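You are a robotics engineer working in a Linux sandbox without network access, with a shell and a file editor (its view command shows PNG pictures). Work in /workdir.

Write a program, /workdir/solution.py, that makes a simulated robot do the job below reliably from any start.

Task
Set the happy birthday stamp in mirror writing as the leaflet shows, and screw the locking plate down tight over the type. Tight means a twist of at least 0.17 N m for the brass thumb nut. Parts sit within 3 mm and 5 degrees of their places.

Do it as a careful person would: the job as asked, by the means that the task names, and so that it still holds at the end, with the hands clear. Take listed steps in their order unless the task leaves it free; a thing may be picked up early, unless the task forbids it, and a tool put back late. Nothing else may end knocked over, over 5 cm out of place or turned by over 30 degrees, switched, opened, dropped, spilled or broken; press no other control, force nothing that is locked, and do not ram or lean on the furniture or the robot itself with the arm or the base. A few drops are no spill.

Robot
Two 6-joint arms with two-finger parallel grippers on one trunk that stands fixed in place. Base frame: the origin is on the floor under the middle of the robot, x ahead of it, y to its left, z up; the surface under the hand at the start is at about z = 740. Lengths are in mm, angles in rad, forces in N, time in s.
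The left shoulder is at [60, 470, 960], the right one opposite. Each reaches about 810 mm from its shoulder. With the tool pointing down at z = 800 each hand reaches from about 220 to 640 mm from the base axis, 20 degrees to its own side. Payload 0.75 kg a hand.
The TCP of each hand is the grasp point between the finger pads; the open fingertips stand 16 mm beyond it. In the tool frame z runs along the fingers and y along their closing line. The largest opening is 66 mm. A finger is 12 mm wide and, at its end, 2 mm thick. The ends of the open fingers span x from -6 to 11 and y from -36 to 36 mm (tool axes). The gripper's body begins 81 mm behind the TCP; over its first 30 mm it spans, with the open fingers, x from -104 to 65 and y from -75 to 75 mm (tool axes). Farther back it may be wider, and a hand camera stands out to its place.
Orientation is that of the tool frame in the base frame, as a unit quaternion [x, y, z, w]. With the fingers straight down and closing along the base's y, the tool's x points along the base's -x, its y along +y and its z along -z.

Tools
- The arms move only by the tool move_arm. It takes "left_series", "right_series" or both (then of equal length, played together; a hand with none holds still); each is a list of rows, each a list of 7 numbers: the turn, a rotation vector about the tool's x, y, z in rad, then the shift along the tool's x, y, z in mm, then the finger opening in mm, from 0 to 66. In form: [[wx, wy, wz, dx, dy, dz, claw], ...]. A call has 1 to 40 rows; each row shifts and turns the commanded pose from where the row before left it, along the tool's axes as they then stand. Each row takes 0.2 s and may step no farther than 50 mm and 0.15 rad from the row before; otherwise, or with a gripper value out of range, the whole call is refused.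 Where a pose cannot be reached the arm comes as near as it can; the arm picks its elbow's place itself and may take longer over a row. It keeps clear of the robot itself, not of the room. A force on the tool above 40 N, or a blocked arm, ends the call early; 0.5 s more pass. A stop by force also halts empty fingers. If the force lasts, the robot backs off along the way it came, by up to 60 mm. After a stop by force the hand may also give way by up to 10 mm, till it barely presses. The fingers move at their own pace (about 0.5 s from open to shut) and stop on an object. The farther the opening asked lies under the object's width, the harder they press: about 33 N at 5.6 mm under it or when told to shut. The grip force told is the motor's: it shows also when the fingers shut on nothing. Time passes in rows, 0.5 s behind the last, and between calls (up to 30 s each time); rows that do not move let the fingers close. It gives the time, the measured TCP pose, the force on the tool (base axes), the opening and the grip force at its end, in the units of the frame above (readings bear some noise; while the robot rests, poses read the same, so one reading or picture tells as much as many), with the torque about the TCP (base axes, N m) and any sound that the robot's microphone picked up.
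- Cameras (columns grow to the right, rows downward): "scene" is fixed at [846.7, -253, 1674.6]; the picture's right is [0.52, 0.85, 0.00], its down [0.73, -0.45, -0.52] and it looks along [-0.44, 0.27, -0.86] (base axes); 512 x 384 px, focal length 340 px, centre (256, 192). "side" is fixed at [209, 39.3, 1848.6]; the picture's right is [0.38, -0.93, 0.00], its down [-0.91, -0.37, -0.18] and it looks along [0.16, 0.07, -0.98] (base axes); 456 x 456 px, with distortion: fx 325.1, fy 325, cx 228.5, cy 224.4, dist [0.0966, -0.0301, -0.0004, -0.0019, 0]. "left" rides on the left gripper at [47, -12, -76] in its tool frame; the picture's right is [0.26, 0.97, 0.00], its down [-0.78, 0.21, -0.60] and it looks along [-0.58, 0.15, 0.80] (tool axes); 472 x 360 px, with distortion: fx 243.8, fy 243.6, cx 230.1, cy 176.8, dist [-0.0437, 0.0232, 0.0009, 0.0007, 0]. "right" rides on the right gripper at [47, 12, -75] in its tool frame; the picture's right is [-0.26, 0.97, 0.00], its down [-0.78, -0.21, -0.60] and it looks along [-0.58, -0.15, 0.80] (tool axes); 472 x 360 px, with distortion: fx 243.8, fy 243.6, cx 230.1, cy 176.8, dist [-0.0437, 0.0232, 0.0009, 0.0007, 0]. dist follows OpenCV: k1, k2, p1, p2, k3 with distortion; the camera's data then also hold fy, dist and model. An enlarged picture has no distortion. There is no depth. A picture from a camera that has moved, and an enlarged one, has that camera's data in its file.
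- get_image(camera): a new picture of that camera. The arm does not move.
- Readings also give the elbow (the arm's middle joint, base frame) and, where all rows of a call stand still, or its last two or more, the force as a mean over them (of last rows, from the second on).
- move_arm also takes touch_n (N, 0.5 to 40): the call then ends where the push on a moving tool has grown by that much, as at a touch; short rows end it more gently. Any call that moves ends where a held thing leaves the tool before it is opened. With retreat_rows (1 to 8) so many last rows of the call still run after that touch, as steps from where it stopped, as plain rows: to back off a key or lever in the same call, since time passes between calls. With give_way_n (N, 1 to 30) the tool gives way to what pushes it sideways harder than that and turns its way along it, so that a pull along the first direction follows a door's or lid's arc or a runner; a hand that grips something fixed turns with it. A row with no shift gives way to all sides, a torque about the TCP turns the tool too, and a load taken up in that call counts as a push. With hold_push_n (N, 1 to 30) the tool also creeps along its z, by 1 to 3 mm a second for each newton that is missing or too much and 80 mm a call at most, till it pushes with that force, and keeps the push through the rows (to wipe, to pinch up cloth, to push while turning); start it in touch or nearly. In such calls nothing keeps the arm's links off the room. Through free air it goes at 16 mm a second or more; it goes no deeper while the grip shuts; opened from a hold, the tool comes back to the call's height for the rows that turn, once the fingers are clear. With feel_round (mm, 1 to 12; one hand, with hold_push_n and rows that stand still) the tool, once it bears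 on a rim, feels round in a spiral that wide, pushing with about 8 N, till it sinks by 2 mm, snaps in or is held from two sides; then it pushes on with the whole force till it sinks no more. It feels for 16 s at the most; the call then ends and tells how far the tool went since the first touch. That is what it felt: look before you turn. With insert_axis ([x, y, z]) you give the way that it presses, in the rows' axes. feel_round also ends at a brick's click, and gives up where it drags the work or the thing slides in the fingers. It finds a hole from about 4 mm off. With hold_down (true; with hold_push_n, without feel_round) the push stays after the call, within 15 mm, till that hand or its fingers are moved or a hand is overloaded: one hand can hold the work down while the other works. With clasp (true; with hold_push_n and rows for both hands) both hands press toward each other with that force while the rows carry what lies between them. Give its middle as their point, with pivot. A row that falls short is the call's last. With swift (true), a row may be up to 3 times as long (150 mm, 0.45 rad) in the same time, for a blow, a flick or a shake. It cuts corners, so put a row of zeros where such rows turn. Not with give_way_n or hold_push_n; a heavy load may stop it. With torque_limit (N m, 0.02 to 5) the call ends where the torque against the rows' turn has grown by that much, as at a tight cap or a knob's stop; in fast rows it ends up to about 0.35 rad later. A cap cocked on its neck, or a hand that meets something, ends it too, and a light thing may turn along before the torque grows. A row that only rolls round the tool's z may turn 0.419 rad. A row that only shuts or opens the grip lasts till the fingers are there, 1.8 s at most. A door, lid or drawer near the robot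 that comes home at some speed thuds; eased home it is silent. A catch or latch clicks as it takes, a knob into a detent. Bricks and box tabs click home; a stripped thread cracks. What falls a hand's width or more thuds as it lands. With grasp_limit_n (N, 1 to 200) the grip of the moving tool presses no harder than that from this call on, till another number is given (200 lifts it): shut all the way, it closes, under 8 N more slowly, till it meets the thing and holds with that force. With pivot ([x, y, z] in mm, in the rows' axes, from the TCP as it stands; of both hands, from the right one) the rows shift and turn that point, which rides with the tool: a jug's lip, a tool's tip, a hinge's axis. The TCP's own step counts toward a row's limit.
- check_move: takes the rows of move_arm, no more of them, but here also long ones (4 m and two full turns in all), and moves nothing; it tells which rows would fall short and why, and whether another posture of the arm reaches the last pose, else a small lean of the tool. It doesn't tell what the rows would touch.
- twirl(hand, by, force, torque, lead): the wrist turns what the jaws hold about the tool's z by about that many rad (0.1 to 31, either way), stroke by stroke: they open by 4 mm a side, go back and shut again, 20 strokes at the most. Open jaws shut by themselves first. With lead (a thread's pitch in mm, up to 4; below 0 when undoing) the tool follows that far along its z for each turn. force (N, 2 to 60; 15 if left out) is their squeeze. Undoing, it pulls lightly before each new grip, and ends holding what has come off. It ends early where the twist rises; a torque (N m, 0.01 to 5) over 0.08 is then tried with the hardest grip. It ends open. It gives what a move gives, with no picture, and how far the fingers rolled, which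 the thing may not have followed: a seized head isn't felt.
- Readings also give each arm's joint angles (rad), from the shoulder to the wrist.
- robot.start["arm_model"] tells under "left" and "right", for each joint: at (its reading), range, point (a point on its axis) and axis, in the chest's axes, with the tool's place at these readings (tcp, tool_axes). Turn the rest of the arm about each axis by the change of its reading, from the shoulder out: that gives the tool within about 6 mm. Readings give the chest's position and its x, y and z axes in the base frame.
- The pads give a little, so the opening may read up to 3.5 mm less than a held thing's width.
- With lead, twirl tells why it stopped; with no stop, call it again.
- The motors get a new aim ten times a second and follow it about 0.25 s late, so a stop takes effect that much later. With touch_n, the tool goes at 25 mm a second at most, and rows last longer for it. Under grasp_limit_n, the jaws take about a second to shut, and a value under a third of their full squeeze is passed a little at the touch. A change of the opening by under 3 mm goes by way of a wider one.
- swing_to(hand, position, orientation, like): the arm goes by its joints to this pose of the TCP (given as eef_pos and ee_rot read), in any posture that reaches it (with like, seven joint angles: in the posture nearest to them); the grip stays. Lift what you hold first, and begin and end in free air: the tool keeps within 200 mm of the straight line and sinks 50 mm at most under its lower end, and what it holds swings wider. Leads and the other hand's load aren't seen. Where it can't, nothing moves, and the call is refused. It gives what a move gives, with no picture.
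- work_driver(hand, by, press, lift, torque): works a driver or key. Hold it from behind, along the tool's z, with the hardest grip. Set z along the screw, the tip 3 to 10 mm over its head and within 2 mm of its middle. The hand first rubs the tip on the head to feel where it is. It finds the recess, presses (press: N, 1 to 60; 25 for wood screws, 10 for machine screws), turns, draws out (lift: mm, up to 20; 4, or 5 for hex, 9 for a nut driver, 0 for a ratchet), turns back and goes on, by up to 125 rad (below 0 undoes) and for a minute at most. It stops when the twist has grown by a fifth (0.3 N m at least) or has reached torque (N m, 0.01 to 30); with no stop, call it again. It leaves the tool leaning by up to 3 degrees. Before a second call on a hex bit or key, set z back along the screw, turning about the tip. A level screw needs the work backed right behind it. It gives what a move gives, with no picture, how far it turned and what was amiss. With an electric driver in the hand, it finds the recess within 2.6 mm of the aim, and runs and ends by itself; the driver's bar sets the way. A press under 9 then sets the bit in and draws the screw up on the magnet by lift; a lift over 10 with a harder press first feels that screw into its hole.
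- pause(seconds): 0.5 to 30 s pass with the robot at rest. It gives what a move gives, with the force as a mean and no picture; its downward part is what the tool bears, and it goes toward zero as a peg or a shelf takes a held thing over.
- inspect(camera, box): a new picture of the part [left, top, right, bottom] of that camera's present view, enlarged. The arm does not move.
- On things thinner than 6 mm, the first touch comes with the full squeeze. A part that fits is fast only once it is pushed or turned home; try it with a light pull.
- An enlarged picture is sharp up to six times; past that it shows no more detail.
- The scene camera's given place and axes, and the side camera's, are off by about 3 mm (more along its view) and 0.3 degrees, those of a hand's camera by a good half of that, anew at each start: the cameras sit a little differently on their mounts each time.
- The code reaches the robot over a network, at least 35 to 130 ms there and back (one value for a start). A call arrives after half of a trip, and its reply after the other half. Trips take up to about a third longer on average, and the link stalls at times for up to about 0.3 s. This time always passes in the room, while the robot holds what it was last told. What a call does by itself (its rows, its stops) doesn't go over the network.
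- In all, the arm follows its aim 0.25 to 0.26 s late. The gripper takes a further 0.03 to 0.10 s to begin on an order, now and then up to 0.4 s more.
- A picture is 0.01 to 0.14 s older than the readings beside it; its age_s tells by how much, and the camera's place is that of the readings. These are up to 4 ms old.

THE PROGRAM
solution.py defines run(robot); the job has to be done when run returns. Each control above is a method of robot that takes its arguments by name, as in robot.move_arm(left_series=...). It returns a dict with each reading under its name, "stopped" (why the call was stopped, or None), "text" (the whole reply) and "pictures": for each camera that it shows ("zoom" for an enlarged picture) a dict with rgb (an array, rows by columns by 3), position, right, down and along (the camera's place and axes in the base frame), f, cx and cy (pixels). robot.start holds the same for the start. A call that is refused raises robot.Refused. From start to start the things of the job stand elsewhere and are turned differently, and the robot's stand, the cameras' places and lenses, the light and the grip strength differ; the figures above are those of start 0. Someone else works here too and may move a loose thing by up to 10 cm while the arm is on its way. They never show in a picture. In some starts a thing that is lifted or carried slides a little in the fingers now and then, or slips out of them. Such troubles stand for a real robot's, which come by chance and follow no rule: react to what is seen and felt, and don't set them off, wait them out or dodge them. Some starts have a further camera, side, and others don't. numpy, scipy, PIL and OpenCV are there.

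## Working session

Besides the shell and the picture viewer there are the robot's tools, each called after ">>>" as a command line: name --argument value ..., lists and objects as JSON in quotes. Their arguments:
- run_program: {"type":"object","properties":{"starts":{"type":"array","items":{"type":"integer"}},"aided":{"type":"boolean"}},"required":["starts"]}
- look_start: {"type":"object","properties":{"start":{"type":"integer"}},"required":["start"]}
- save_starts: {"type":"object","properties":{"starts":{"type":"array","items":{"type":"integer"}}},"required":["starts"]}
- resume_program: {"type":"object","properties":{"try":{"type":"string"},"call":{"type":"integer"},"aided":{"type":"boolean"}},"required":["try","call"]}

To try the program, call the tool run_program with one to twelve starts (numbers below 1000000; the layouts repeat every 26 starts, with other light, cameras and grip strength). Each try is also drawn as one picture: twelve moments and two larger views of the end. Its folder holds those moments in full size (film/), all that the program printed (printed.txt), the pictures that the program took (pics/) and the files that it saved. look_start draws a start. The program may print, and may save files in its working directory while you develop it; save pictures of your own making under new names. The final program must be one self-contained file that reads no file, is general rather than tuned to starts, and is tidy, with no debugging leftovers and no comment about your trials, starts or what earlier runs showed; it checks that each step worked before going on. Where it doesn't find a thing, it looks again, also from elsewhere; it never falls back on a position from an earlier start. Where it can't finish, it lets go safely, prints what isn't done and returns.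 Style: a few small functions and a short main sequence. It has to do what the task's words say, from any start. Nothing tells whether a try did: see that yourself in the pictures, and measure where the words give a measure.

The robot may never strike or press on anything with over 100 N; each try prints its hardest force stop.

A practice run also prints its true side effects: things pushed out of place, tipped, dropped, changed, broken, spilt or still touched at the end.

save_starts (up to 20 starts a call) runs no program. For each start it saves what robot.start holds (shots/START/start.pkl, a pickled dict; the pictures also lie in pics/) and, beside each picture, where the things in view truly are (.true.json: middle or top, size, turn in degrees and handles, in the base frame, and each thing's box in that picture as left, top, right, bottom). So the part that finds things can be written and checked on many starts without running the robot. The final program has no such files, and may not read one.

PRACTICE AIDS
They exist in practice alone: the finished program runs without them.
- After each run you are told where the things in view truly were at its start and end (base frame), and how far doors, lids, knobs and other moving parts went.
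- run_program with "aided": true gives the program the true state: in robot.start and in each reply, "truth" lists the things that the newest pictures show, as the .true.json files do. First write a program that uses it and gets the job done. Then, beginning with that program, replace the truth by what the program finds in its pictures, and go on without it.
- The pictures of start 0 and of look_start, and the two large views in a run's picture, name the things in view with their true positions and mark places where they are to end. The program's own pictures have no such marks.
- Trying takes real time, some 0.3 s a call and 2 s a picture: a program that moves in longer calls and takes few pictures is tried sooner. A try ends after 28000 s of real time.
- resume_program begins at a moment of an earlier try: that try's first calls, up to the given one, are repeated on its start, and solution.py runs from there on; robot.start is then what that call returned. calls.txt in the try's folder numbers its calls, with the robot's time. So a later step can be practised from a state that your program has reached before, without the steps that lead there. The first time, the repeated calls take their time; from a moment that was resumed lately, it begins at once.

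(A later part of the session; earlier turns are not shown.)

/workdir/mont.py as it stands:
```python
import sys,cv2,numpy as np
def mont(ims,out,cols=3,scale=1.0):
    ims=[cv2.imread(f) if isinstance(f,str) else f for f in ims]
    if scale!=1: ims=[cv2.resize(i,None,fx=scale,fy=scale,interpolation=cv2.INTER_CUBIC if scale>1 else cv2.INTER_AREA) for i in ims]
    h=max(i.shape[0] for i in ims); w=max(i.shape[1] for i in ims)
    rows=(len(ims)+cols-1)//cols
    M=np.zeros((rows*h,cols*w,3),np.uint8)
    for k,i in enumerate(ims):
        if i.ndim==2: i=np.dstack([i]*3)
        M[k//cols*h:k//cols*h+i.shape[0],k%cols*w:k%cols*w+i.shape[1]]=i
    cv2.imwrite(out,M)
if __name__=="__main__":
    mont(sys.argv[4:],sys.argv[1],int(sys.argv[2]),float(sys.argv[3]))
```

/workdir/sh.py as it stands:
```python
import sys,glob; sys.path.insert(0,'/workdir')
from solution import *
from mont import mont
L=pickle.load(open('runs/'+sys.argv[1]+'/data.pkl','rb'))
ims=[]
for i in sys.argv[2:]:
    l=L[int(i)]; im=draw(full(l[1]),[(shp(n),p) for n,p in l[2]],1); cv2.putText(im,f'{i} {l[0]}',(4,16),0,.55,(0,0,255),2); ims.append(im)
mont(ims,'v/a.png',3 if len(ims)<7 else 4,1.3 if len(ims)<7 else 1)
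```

View /workdir/runs/035_start2/film.png

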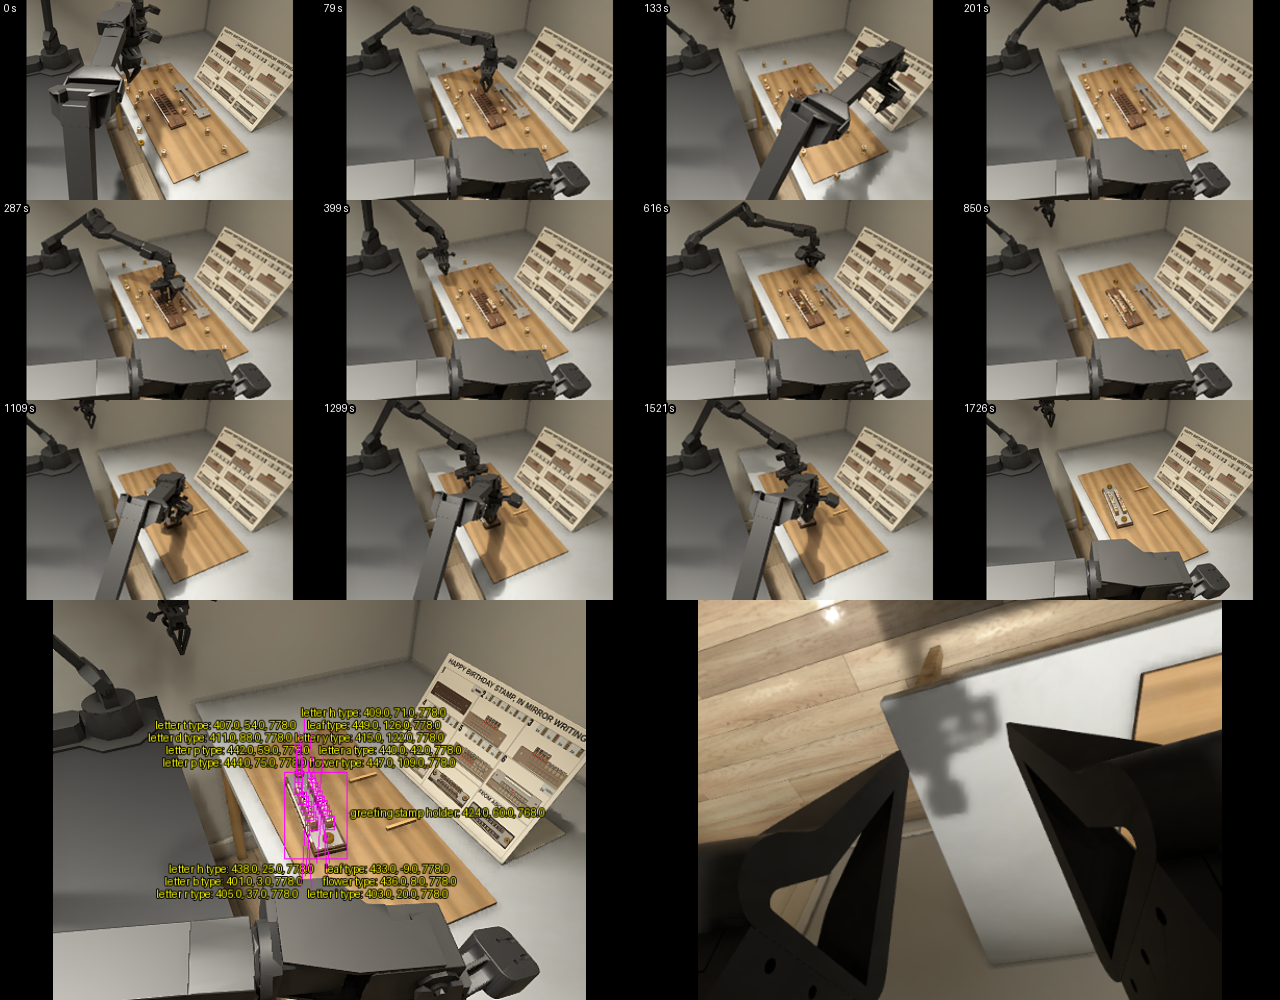

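```bash
cd /workdir && python sh.py 035_start14 201 202 204 205 206 208 && cat src/h_plan.py
```

```text
# ---------------------------------------------------------------- grasps and plans

HOVER, PLATE_HOVER = 42, 64
FINGER_POINTS = np.array([(x, side, side * k, 16 - up, 2 + 0.29 * min(up, 64)) for up in np.r_[0:30:2.5, 30:96:8]
                          for x in np.linspace(-4 - 0.16 * up, 7.5 + 0.27 * up, 4) for side in (1, -1) for k in (0, 0.5, 1)])
BODY_POINTS = np.array([(x, y, z) for x in np.linspace(-104, 65, 14) for y in np.linspace(-75, 75, 13) for z in (-77, -125)
                        if z > -100 or abs(y) == 75 or x in (-104, 65)] + circle(45, -200, n=8))


def opening(width, play):
    return np.minimum(width + 2 * np.minimum(play, width + 1), 66)


def hand_points(widths, play):
    """Points on the hand, for each width, while the fingers open from it by `play` a side."""
    x, side, share, z, thick = FINGER_POINTS.T
    y = side * (widths[:, None] / 2 - 0.6) + share * ((opening(widths, play) - widths)[:, None] / 2 + 0.3 + thick)
    fingers = np.stack(np.broadcast_arrays(x, y, z), -1)
    return np.concatenate([fingers, np.broadcast_to(BODY_POINTS, (len(widths), *BODY_POINTS.shape))], 1)


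class Grasps:
    """Ways to hold a thing: the tool's pose on it, its width there, a cost, and a further cost for fitting it so."""

    def __init__(self, entries):
        point, closing, approach, depth, along, self.widths, self.costs, self.final = map(np.array, zip(*entries))
        self.poses = np.array([frame(np.c_[np.cross(c, a), c, a], p) @ shift(-x, 0, d - 16)
                               for p, c, a, d, x in zip(point, closing, approach, depth, along)])


def leaning(closing, degrees):
    return rot(closing * rad(degrees)) @ -Z


def tip_depth(reach, degrees):
    """How far the tips go past a point if their lower corner is to be `reach` below it."""
    return (reach - 5.75 * abs(np.sin(rad(degrees)))) / abs(np.cos(rad(degrees)))


GRASPS = {
    TYPE: Grasps([(23 * Z, c, leaning(c, a), depth, 2.2 + x, 14 + abs(c[1]), (8 - depth) / 4 + abs(x) / 10,
                   (a / 20) ** 2 + max(0, a - 5) / 2 if c[1] and abs(a) <= 40 and depth > 4 else np.inf)
                  for c in (X, -X, Y, -Y) for a in range(-170, 181, 10) if c[0] or abs(a) <= 130 for depth in (8, 5, 2)
                  for x in ((0, -2, 2) if c[1] and abs(a) <= 30 else (0,))]
                 + [(16.6 * Z, c, rot(Z * rad(a)) @ X, depth, 2.2, 33.3, 4 - depth / 4, np.inf)
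                    for c in (Z, -Z) for a in range(0, 360, 15) for depth in (5, 2)]),
    NUT: Grasps([(9 * Z, c, leaning(c, a), np.clip(tip_depth(6.5 if abs(a) < 90 else 3.5, a), 1, 7), 0.0, 24.4, 0,
                  (a / 4) ** 2 if abs(a) <= 20 else np.inf)
                 for c in np.array(circle(1, 0, n=24)) for a in np.outer((1, -1), (0, 10, 20, 30, 42, 55, 80, 125, 140, 170)).flat]),
    PLATE: Grasps([((x, 0, 2), c, leaning(c, a), tip_depth(6.3, a), 1.7, 58, 0, (x / 6) ** 2 + max(0, -a))
                   for c in (Y, -Y) for a in range(-50, 51, 5) for x in range(-30, 31, 10)]
                  + [((x, y, 2), roll @ c, roll @ leaning(c, a), tip_depth(5.5, a), 1.7, 5.3, 2, np.inf)
                     for y in (27, -27) for roll in (rot(-X * np.sign(y) * rad(r)) for r in (12, 18, 24))
                     for c in (Y, -Y) for a in range(-30, 31, 10) for x in (0, 30, -30, 55, -55)])}

SIDEWAYS = {TYPE: [rot(rad(tilt)) for tilt in (90 * Y, -90 * Y, 98 * X, -98 * X)], NUT: [rot(90 * rad(way)) for way in circle(1, 0, n=12)]}


def backed(tool):
    """The pose from which a tool comes in along its fingers."""
    return tool @ shift(0, 0, HOVER / tool[2, 2])


def strain(bench, relief, tools, widths, play):
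    """For each arm, the cost of bringing the hand to each of the poses and opening it there: reach, lean and clearance."""
    tilt, roll = np.arccos(np.clip(-tools[:, 2, 2], -1, 1)), np.arcsin(np.clip(tools[:, 2, 1], -1, 1))
    room = np.array([np.minimum(*(arm.solutions(shift(0, 0, up) @ tools)[1] for up in (0, HOVER))) for arm in bench.arms])
    costs = np.where((room > 2) & (tilt < 1.1) & (abs(roll) < 0.45), np.maximum(25 - room, 0) ** 2 / 150, np.inf)
    k = np.flatnonzero(np.isfinite(costs).any(0))
    points = hand_points(widths[k], play) @ tools[k, :3, :3].transpose(0, 2, 1) + tools[k, None, :3, 3]
    hit, close, near = (relief.depth(points, margin) for margin in range(3))
    costs[:, k] += 30 * np.clip(hit, 0, 4) + 2 * np.clip(close + 1, 0, 1.5) + 0.4 * np.clip(near + 2.5, 0, 2.5)
    body, back = points[:, len(FINGER_POINTS):], tools[k, None, :3, 2] * HOVER / tools[k, 2, 2, None, None]
    costs[:, k[np.maximum(relief.depth(body, 2), relief.depth(body + back, 3)) > 0]] = np.inf
    for failed in bench.failures:
        costs += 8 * (norm((tools - failed) * [60, 60, 60, 1], axis=(1, 2)) < 30)
    return costs + (tilt / 0.5) ** 2 + (roll / 0.15) ** 2


def rate(bench, relief, shape, pose, play, slack=0):
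    """The cost of each grasp, for each arm, on a thing at a pose, and the tool's poses; `slack` turns these by some degrees."""
    grasps = GRASPS[shape]
    tools = pose @ grasps.poses
    tips, turn = tools[:, :3, 3] + 12 * tools[:, :3, 2], spin(Z * rad(slack))
    tools = turn @ tools
    tools[:, :3, 3] += tips - apply(turn, tips)
    return strain(bench, relief, tools, grasps.widths, play) + grasps.costs + (slack / 8) ** 2, tools


def standing(shape, turn, point):
    """A thing's pose with its middle over a point and its lowest corner at that point's height."""
    return frame(turn, point - Z * ((shape.corners - shape.middle) @ turn[2]).min()) @ shift(*-shape.middle)


def free_spots(bench, relief):
    """Free places on the board: the best for both arms, and for each of them."""
    grid = apply(bench.board, [(x, y, 0) for x in range(-130, 131, 10) for y in range(-310, 311, 10)])
    ring = np.array(circle(14, 0) + circle(26, 10))
    grid = grid[relief.depth(grid[:, None] + ring * [0.3, 0.3, 0], 3) < 1]
    crowd = 25 * (relief.depth(grid[:, None] + ring * [1, 1, 0] + 12 * Z, 3) > 0)
    spans = np.array([norm(grid[:, :2] - arm.shoulder[:2], axis=1) for arm in bench.arms])
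    spots = []
    for cost in (spans.max(0), spans.max(0), *np.maximum(spans, 440)):
        taken = sum(1000 * (norm(grid - spot, axis=1) < 45) for spot in spots)
        spots.append(grid[np.argmin(cost + crowd + taken + spans.max(0) / 20)])
    return spots


def plan(bench, thing, goals):
    """The next move that brings a thing toward one of the goals, or upright if there is none.

    Gives cost, arm, the tool's pose for taking it, the grasp's number, where to put it, and whether that is a goal.
    """
    relief, shape = bench.relief(thing), thing.shape
    lowest = min(thing.corners(), key=lambda corner: corner[2])
    drop = bench.ground(lowest) - lowest[2] if shape is not PLATE else 0
    drop *= abs(drop) < 12
    ways = [rate(bench, relief, shape, shift(0, 0, drop) @ thing.pose, 10, slack) for slack in (0, 12, -12, 24, -24)[:1 if shape is PLATE else 5]]
    here = np.min([costs for costs, _ in ways], 0)
    stops = [(goal, rate(bench, relief, shape, goal, 5.5)[0] + GRASPS[shape].final, 0) for goal in goals]

    def cheapest(costs, stops):
        return min(((costs + there).min() + rest, i) for i, (_, there, rest) in enumerate(stops)) if stops else (0, 0)

    def waypoints():
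        if shape is PLATE:
            poses = [bench.battens @ shift(x, y, 0) @ spin(Z * yaw) for x, y, yaw in
                     itertools.product((-15, 0, 15), (-17, 0, 17), (-0.33, -0.22, -0.11, 0, 0.11, 0.22, 0.33))]
            yield [pose for pose in poses if relief.depth(apply(pose, PLATE.points), 2) < 2], 13
            return
        sideways = max(SIDEWAYS[shape], key=lambda flat: flat[2] @ thing.pose[2, :3])
        for turn, enough in (np.eye(3), 16), (sideways, 60), (rot(X * np.pi), 200):
            yield [standing(shape, rot(Z * yaw) @ turn, spot) for spot in free_spots(bench, relief)
                   for yaw in rad(np.arange(0, 360, 30))], enough

    for poses, enough in waypoints():
        if stops and cheapest(here, stops)[0] < enough:
            break
        ratings = [rate(bench, relief, shape, pose, 8)[0] for pose in poses]
        stops += [(pose, costs, 8 + cheapest(costs, stops)[0]) for pose, costs in zip(poses, ratings)]
    cost, i = cheapest(here, stops)
    arm, k = np.unravel_index(np.argmin(here + stops[i][1]), here.shape)
    tools = min(ways, key=lambda way: way[0][arm, k])[1]
    return cost, bench.arms[arm], shift(0, 0, -drop) @ tools[k], k, stops[i][0], i < len(goals)


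def resting_place(bench, wanted):
    """Where to set the load down as it really sits in the fingers: the pose to bring it to, and the one it will settle in."""
    arm, load = bench.load
    relief, shape, hinge = bench.relief(), load.shape, load.pose[1, :3]
    places = [(0, wanted[:3, :3], apply(wanted, shape.middle) * [1, 1, 0] + BOARD * Z)]
    turns = [(4, wanted[:3, :3])] + [(40, turn) for turn in SIDEWAYS[shape]]
    places += [(cost, rot(Z * yaw) @ turn, spot) for spot in free_spots(bench, relief) for cost, turn in turns
               for yaw in rad(np.arange(0, 360, 30))]
    costs, poses, settled = zip(*[(cost + abs(lean) / 2, standing(shape, turn @ rot(hinge * rad(lean)), spot), standing(shape, turn, spot))
                                  for cost, turn, spot in places for lean in (0, 7, -7, 14, -14)])
    costs += strain(bench, relief, np.array(poses) @ inv(load.pose), np.full(len(poses), arm.gap + 1), 8)[bench.arms.index(arm)]
    say("  rest", np.argmin(costs), costs.min())
    return poses[np.argmin(costs)], settled[np.argmin(costs)]
```

View /workdir/v/a.png

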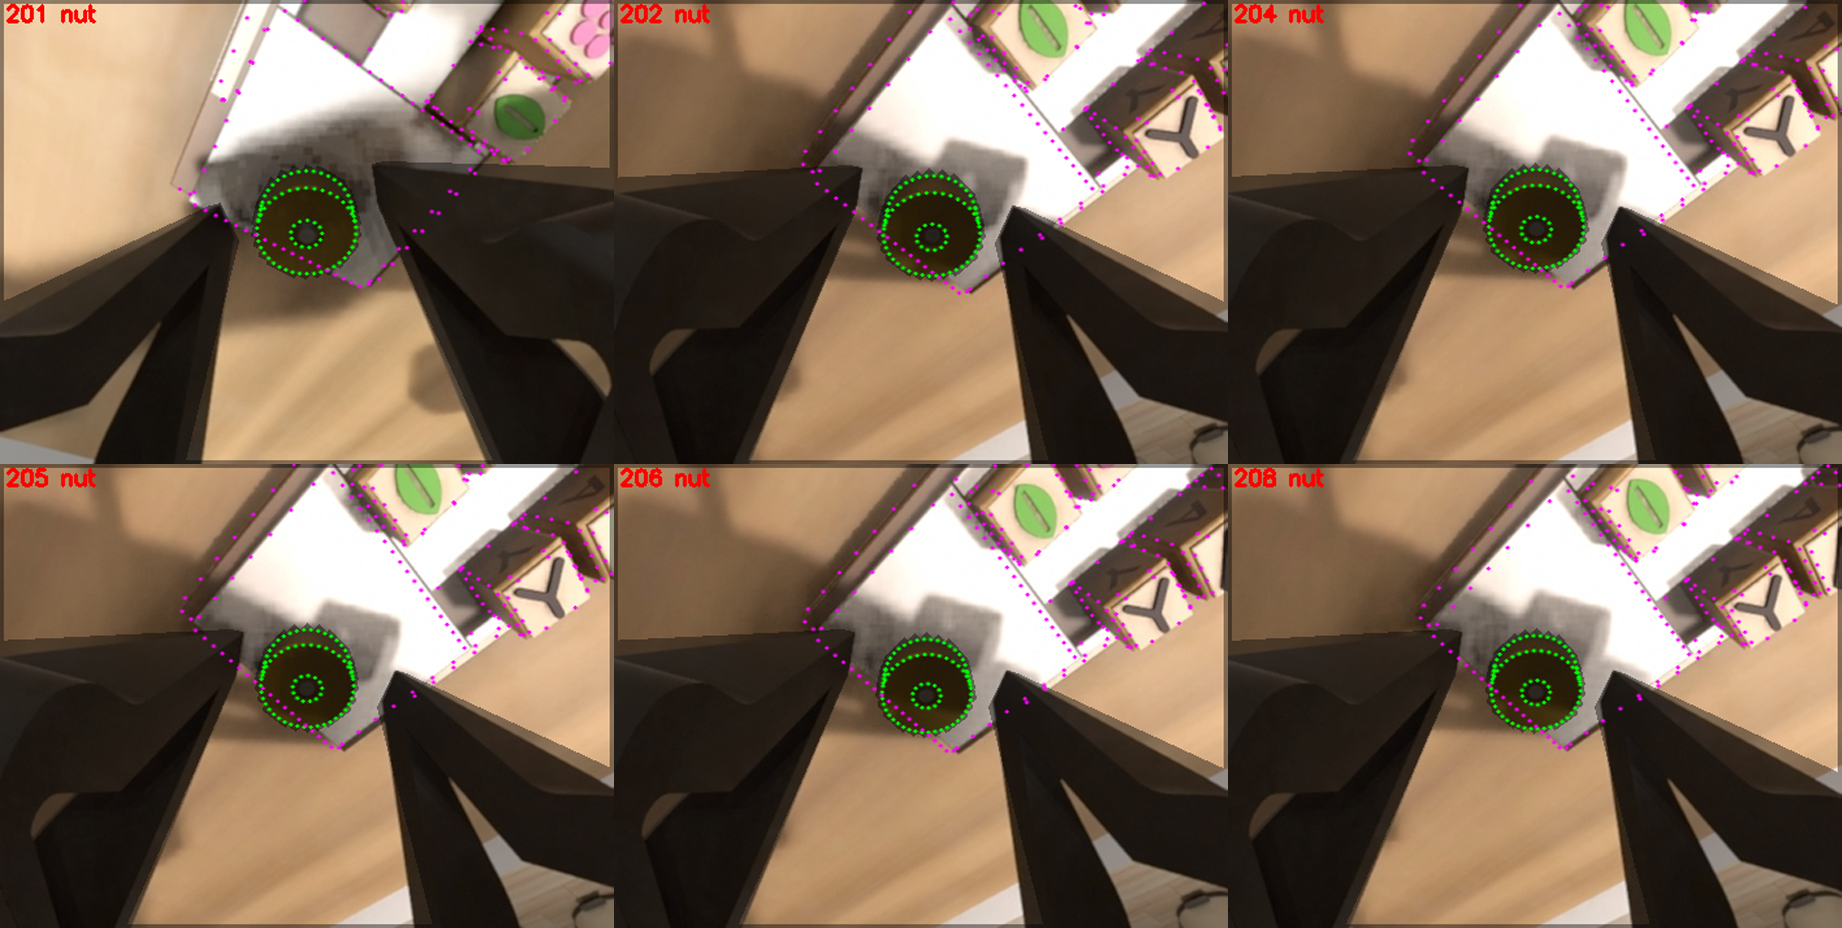

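```bash
cd /workdir && sed -n 494,537p runs/035_start13/log.txt | grep -v holder | sed -E 's/ +/ /g'; echo; sed -n 477,507p runs/035_start16/log.txt | grep -v holder| sed -E 's/ +/ /g'; echo;  sed -n 497,620p runs/035_start2/log.txt | grep -v holder| sed -E 's/ +/ /g' | cut -c1-130
```

```text
[208 t1268 c615] CHECKPOINT 615
[208 t1276 c618] settle [ 0.97 -0.43 -1.93]
[208 t1277 c619] stud right 23.60 2.42 120
[208 t1286 c622] settle [-1.97 0.32 -2.77]
[208 t1287 c623] settle [-0.17 -0.54 -0.53]
[208 t1288 c624] stud left 23.80 -2.24 360
[209 t1290 c626] nut 0.58 [111.14 -1.17 22.61 0.4 0.36 0.61] [-0.06 1.44 19.63]
[209 t1294 c629] stopped stopped in row 4 (right hand): the torque grew by the amount asked; the commanded pose is now the measured one
[209 t1295 c630] twist right 0 23.70 23.60 0.11 -0.19 True
[210 t1296 c632] nut 0.60 [-110.4 -0.34 24.36 0.86 -0.77 0.09] [ 1.17 -0.66 16.95]
[210 t1302 c635] settle [-0.22 1.01 -5.43]
[210 t1303 c636] settle [-0.96 1.14 -6.29]
[211 t1304 c638] nut 0.65 [-110.4 -0.58 24.09 0.82 -0.72 0.05] [-1.95 0.75 25.53]
[211 t1310 c641] settle [-3.13 2.3 -8.25]
[211 t1311 c642] settle [-3.13 1.78 -7.14]
[212 t1312 c644] nut 0.60 [-110.63 0.29 24.68 0.75 -0.72 -0.39] [-0.23 -0.58 25.52]
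[212 t1317 c647] settle [-2.24 1.76 -5.74]
[212 t1319 c648] settle [-0.13 -0.64 -0.68]
[213 t1319 c649] nut 0.61 [-110.63 0.53 25.04 0.68 -0.74 0.17] [ 0.69 0.23 19.44]
[213 t1326 c652] twist left 0 23.50 23.50 1.30 0.16 False
[214 t1328 c654] nut 0.60 [-110.98 -0.73 23.34 0.67 -0.43 0.91] [-0.45 0.97 22.9 ]
[214 t1333 c657] settle [-3.42 1.33 -5.9 ]
[214 t1335 c658] settle [-4.47 1.74 -6.48]
[215 t1336 c660] nut 0.60 [-110.66 -0.99 23.14 0.52 -0.31 -0.19] [ 1.04 -0.61 24.65]
[215 t1341 c663] settle [-3.2 0.81 -6.5 ]
[215 t1342 c664] settle [-0.97 0.4 -3.97]
[216 t1342 c665] nut 0.60 [-110.77 -0.55 23.64 0.84 -0.49 -0.2 ] [-1.19 -0.75 22.65]
[216 t1348 c668] settle [-2.48 2.11 -7.86]
[216 t1349 c669] settle [-2.54 2.69 -7.31]
[217 t1350 c671] nut 0.61 [-110.68 -0.78 23.37 0.67 -0.57 0.23] [ 0.35 -0.23 24.74]
[217 t1356 c674] settle [-0.49 0.61 -4.64]
[217 t1357 c675] settle [-1.99 1.16 -4.66]
[217 t1358 c676] GAVEUP a nut is not to be seen on its stud

[197 t1299 c596] settle [0.84 0.29 0.13]
[197 t1300 c597] stud right 23.30 2.35 120
[197 t1309 c600] settle [ 0.14 0.67 -3.61]
[197 t1311 c601] settle [ 0.1 0.72 -3.35]
[197 t1312 c602] stud left 24.10 -2.39 360
[198 t1314 c604] nut 0.57 [111.02 -0.95 22.04 -0.12 0.6 0.49] [ 0.72 1.89 18.22]
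[198 t1321 c607] stopped stopped in row 12 (right hand): the torque grew by the amount asked; the commanded pose is now the measured one
[198 t1322 c608] twist right 0 23.70 22.90 0.89 -0.12 True
[199 t1323 c610] nut 0.66 [-111.31 -0.36 24.09 0.7 -0.81 1.23] [ 0.53 0.23 21.28]
[199 t1331 c613] twist left 0 23.90 23.90 1.30 0.14 False
[200 t1333 c615] nut 0.64 [-111.34 0.46 24.01 0.88 -0.48 -0.21] [-0.91 -0.97 22.24]
[200 t1338 c618] settle [-1.57 3.79 -9.7 ]
[200 t1340 c619] settle [ 0.25 1.79 -7.61]
[201 t1340 c621] nut 0.60 [-111.44 0.42 24.04 0.15 -0.67 -0.15] [ 0.12 -0.39 25.99]
[201 t1346 c624] settle [-1.46 3.41 -9.58]
[201 t1348 c625] settle [-1.28 3.21 -7.54]
[202 t1348 c627] nut 0.69 [-111.4 0.23 24.01 0.66 -0.77 0.03] [-1.03 -0.52 26.37]
[202 t1354 c630] settle [ -1.26 3.29 -10.15]
[202 t1355 c631] settle [-0.94 2.93 -7.88]
[203 t1356 c633] nut 0.67 [-111.38 0.24 24.36 0.63 -0.7 0.15] [-1.59 -0.78 26.68]
[203 t1361 c636] settle [-1.91 4.36 -9.54]
[203 t1363 c637] settle [-1.44 3.84 -8.25]
[203 t1364 c638] GAVEUP a nut is not to be seen on its stud

[204 t1262 c625] settle [-0.47 -0.05 -1.07]
[204 t1263 c626] stud right 23.80 2.43 120
[204 t1267 c629] settle [ 0.38 -0.82 0.65]
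[204 t1268 c630] stud left 23.60 -2.16 360
[205 t1270 c632] nut 0.59 [110.89 -1.13 23.44 0.3 -0.34 -1.35] [12.45 2.2 18.96]
[205 t1275 c635] settle [ 0.76 -1.48 -1.44]
[206 t1276 c637] nut 0.63 [111.38 0.32 21.44 -0.34 0.43 0.36] [-2.21 -1.02 22.63]
[206 t1281 c640] settle [-0.9 0.26 -1.67]
[207 t1281 c641] nut 0.63 [111.02 -0.37 22.88 -0.51 0.58 -0.14] [ 1.21 -0.2 19.07]
[207 t1290 c644] twist right 0 23.80 23.30 1.28 0.13 False
[208 t1292 c646] nut 0.63 [111.23 -0.37 22. -0.1 0.65 0.31] [ 5.49 -0.92 19.3 ]
[208 t1296 c649] settle [ 1.7 -1.1 -0.57]
[209 t1297 c651] nut 0.61 [110.86 0.05 22.55 -0.61 0.3 0.08] [-2.6 0.59 19.28]
[209 t1305 c654] stopped stopped in row 12 (right hand): the torque grew by the amount asked; the commanded pose is now the measur
[209 t1306 c655] twist right 1 24.40 23.60 1.00 -0.17 True
[210 t1307 c657] nut 0.59 [-111.06 0.71 25.21 0.79 0.08 -0.19] [ 1.55 0.18 16.18]
[210 t1312 c660] settle [-3.41 1.37 -6.22]
[210 t1314 c661] settle [-3.4 1.36 -4.71]
[211 t1314 c663] nut 0.65 [-111.57 0.7 24.76 0.91 -0.26 0.24] [ 0.86 1.01 23.73]
[211 t1320 c666] settle [-1.02 3.49 -5.44]
[211 t1321 c667] settle [-0.3 1.98 -3.92]
[212 t1322 c669] nut 0.64 [-111.61 0.71 24.82 0.73 -0.71 0.07] [-0.98 1.41 22.82]
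[212 t1327 c672] settle [-2.45 2.27 -4.65]
[212 t1329 c673] settle [-1.97 0.73 -2.37]
[213 t1330 c675] nut 0.60 [-111.5 0.95 25.13 -0.46 0.02 -0.1 ] [ 0.34 0.7 20.01]
[213 t1336 c678] twist left 0 23.80 23.80 1.30 0.05 False
[214 t1338 c680] nut 0.61 [-111.15 0.41 24.63 0.79 -0.47 -0.16] [ 0.29 1.03 22.79]
[214 t1343 c683] settle [-1.37 2.58 -3.96]
[214 t1344 c684] settle [ 0.69 0.91 -2.46]
[215 t1344 c685] nut 0.60 [-110.68 0.38 25.12 -0.47 0.16 0.18] [ 0.07 -0.83 20.76]
[215 t1352 c688] twist left 1 23.60 23.70 1.30 0.08 False
[216 t1353 c690] nut 0.60 [-110.51 0.79 23.78 0.58 0.04 0.03] [ 0.34 -2.49 20.99]
[216 t1362 c693] twist left 2 23.70 23.70 1.31 0.12 False
[217 t1364 c695] nut 0.62 [-111.72 0.62 23.96 0.69 -0.33 1.35] [-0.11 -1.3 21.49]
[217 t1371 c698] twist left 3 23.70 23.70 1.30 0.12 False
[218 t1373 c700] nut 0.63 [-111.51 -0.54 23.75 0.53 -0.44 1.22] [-0.04 -0.75 20.36]
[218 t1381 c703] twist left 4 23.80 23.90 1.30 0.19 False
[219 t1383 c705] nut 0.64 [-110.74 -0.65 23.66 -0.6 0.26 -0.17] [ 0.79 -0.46 20.06]
[219 t1391 c708] twist left 5 24.00 22.10 1.30 0.11 False
[220 t1393 c710] nut 0.65 [-111.11 -0.94 22.94 0.48 0.04 0.12] [ 0.08 -3.98 20.93]
[220 t1399 c713] settle [-2.02 0.83 -4.04]
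[220 t1400 c714] settle [-2.02 0.83 -4.04]
[221 t1401 c716] nut 0.61 [-110.98 -0.73 23.3 -0.41 0.27 0.13] [ 0.86 -1.48 21.32]
[221 t1408 c719] stopped stopped in row 11 (left hand): the torque grew by the amount asked; the commanded pose is now the measure
[221 t1409 c720] twist left 6 23.70 23.80 0.82 -0.11 True
[222 t1410 c722] nut 0.57 [111.03 -0.05 21.84 0.34 -0.29 0.48] [ 3.34 -0.49 19.33]
[222 t1418 c725] stopped stopped in row 13 (right hand): the torque grew by the amount asked; the commanded pose is now the measur
[222 t1419 c726] twist right 0 23.70 21.10 0.89 -0.13 True
[223 t1421 c728] nut 0.63 [-110.54 -0.19 24.14 -0.65 0.22 1.41] [-0.36 -1.39 20.49]
[223 t1430 c731] twist left 0 23.40 8.30 1.30 0.03 False
[224 t1431 c733] nut 0.64 [-110.57 -0.57 23.68 0.62 -0.07 1.14] [ 0.66 -2.99 21.01]
[224 t1438 c736] stopped stopped in row 10 (left hand): the torque grew by the amount asked; the commanded pose is now the measure
[224 t1439 c737] twist left 1 23.50 20.50 0.69 -0.19 True
[225 t1441 c739] nut 0.48 [111.02 -0.32 21.93 -0.51 0.06 -1.09] [-3.98 -6.86 19.23]
[225 t1442 c740] stopped stopped in row 1 (left hand): the held thing left the tool; the commanded pose is now the measured one
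[225 t1446 c743] settle [ 0.7 2.26 -1.28]
[226 t1447 c745] nut 0.61 [111.44 -0.65 22.14 -0.29 0.28 -0.45] [ 2.89 6.22 19.74]
[226 t1452 c748] settle [ 1.04 2.78 -0.88]
[227 t1453 c750] nut 0.61 [111.3 -0.34 22.57 -0.01 0.52 0.36] [ 0.92 0.24 19.58]
[227 t1458 c753] stopped stopped in row 5 (right hand): the torque grew by the amount asked; the commanded pose is now the measure
[227 t1459 c754] twist right 0 23.50 23.60 0.27 -0.11 True
[228 t1460 c756] nut 0.47 [-110.9 -0.48 23.7 0.04 -0.59 -0.56] [-14.41 -13.35 17.79]
[228 t1466 c759] settle [4.83 1.07 3.57]
[228 t1467 c760] settle [0.27 3.51 0.53]
[229 t1468 c762] nut 0.57 [-110.89 0.13 24.15 0.67 0.14 -0.25] [-2.6 0.02 19.24]
[229 t1476 c765] twist left 0 24.00 23.60 1.22 0.18 False
[230 t1477 c767] nut 0.59 [-110.46 0.12 24.43 -0.15 0.17 -0.27] [ 0.93 1.77 17.85]
[230 t1486 c770] twist left 1 23.60 21.80 1.29 0.14 False
[231 t1488 c772] nut 0.64 [-110.63 -0.36 23.78 0.56 0.14 0.45] [-0.24 -3.34 18.79]
[231 t1494 c775] stopped stopped in row 7 (left hand): the torque grew by the amount asked; the commanded pose is now the measured
[231 t1495 c776] twist left 2 23.50 22.30 0.43 -0.14 True
[232 t1496 c778] nut 0.58 [111.33 -0.29 22.28 -0.22 0.73 -0.09] [ 2.88 1.35 19.92]
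[232 t1505 c781] twist right 0 23.70 24.00 1.31 0.14 False
[233 t1507 c783] nut 0.62 [111.33 -0.21 22.29 0.01 0.46 0.86] [ 0.17 -1.62 20.38]
[233 t1516 c786] twist right 1 24.00 24.40 1.30 0.13 False
[234 t1518 c788] nut 0.57 [111.25 -0. 22.18 0.04 0.49 -0.02] [ 0.05 0.73 19.92]
[234 t1527 c791] twist right 2 23.10 23.50 1.30 0.14 False
[235 t1528 c793] nut 0.57 [111.23 -0.18 22.24 -0.17 0.56 -0.17] [ 0.2 -1.65 20.25]
[235 t1538 c796] twist right 3 23.50 24.00 1.30 0.18 False
[236 t1540 c798] nut 0.56 [111.47 0.15 21.76 -0.27 0.43 -0.61] [-0.73 2.13 20.54]
[236 t1548 c801] stopped stopped in row 12 (right hand): the torque grew by the amount asked; the commanded pose is now the measur
[236 t1549 c802] twist right 4 23.50 19.50 0.92 -0.06 True
[237 t1550 c804] nut 0.68 [-110.6 0.11 24.11 0.75 -0.15 0.1 ] [-6.58 -3.58 19.05]
[237 t1556 c807] settle [4.41 3.28 2.29]
[237 t1557 c808] settle [2.2 3.81 1.51]
[238 t1558 c810] nut 0.62 [-110.45 -0.14 24.35 -0.39 0.46 0.44] [-0.16 0.63 17.63]
[238 t1561 c812] stopped stopped in row 2 (right hand): the held thing left the tool; the commanded pose is now the measured one
[238 t1568 c814] twist left 0 23.90 21.90 1.28 0.05 False
```

```bash
cd /workdir && ls runs/035_start2/film runs/035_start8/film runs/035_start4/film runs/032_start5/film runs/032_start3/film && python -c "
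import cv2,glob,numpy as np
fs=sorted(glob.glob('runs/035_start2/film/*'))[8:11]
ims=[cv2.imread(f) for f in fs]; print(ims[0].shape)
h,w=ims[0].shape[:2]
out=[cv2.resize(i[int(h*.1):int(h*.75),int(w*.3):int(w*.8)],None,fx=1200/w,fy=1200/w,interpolation=cv2.INTER_CUBIC) for i in ims]
cv2.imwrite('v/a.png',(255*(np.hstack(out)/255.)**.6).astype('u1'))"
```

```text
runs/032_start3/film:
00_0s.png
01_78s.png
02_134s.png
03_204s.png
04_283s.png
05_394s.png
06_493s.png
07_688s.png
08_961s.png
09_1198s.png
10_1403s.png
11_1603s.png

runs/035_start2/film:
00_0s.png
01_79s.png
02_133s.png
03_201s.png
04_287s.png
05_399s.png
06_616s.png
07_850s.png
08_1109s.png
09_1299s.png
10_1521s.png
11_1726s.png

runs/035_start4/film:
00_0s.png
01_78s.png
02_129s.png
03_197s.png
04_291s.png
05_402s.png
06_564s.png
07_788s.png
08_1078s.png
09_1273s.png
10_1515s.png
11_1766s.png

runs/035_start8/film:
00_0s.png
01_81s.png
02_147s.png
03_206s.png
04_289s.png
05_459s.png
06_704s.png
07_1099s.png
08_1298s.png
09_1517s.png
10_1872s.png
11_2094s.pngls: cannot access 'runs/032_start5/film': No such file or directory
```

View /workdir/v/a.png

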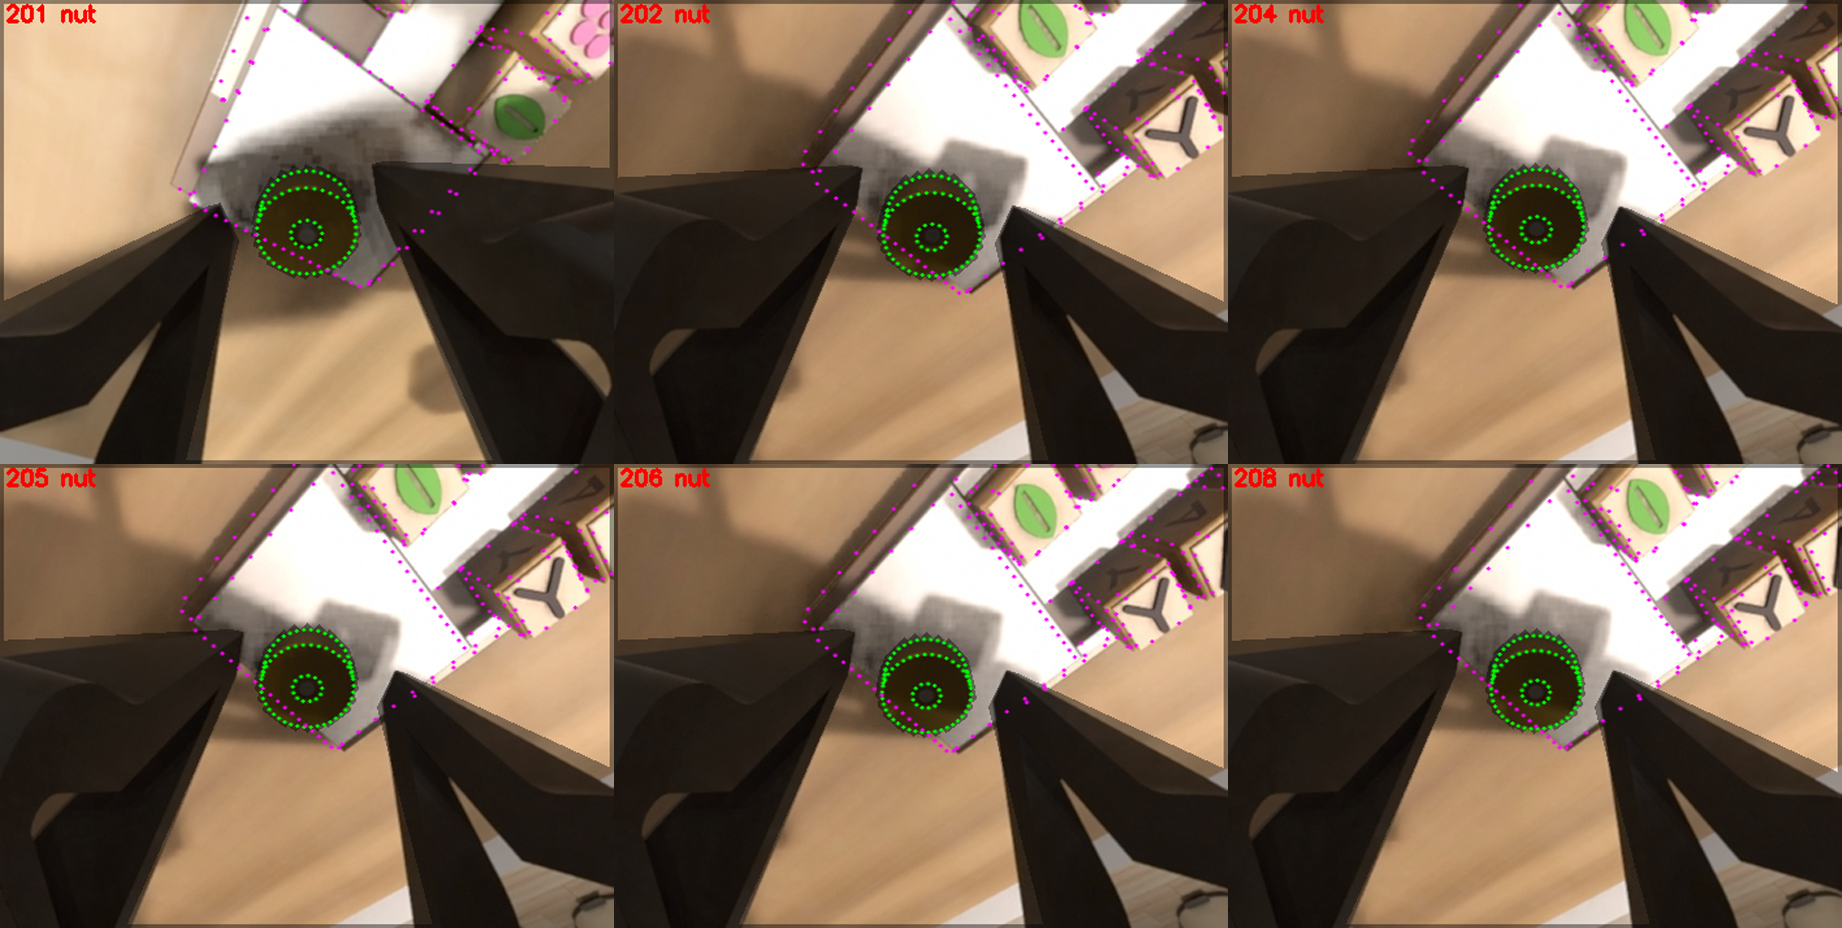

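```bash
cd /workdir && python -c "
import cv2,glob,numpy as np
fs=sorted(glob.glob('runs/035_start2/film/*'))[8:11]
ims=[cv2.imread(f) for f in fs]; print(ims[0].shape)
h,w=ims[0].shape[:2]
out=[cv2.resize(i[int(h*.1):int(h*.75),int(w*.3):int(w*.8)],None,fx=1200/w,fy=1200/w,interpolation=cv2.INTER_CUBIC) for i in ims]
cv2.imwrite('v/a.png',(255*(np.hstack(out)/255.)**.6).astype('u1'))"
```

```text
(400, 640, 3)
```

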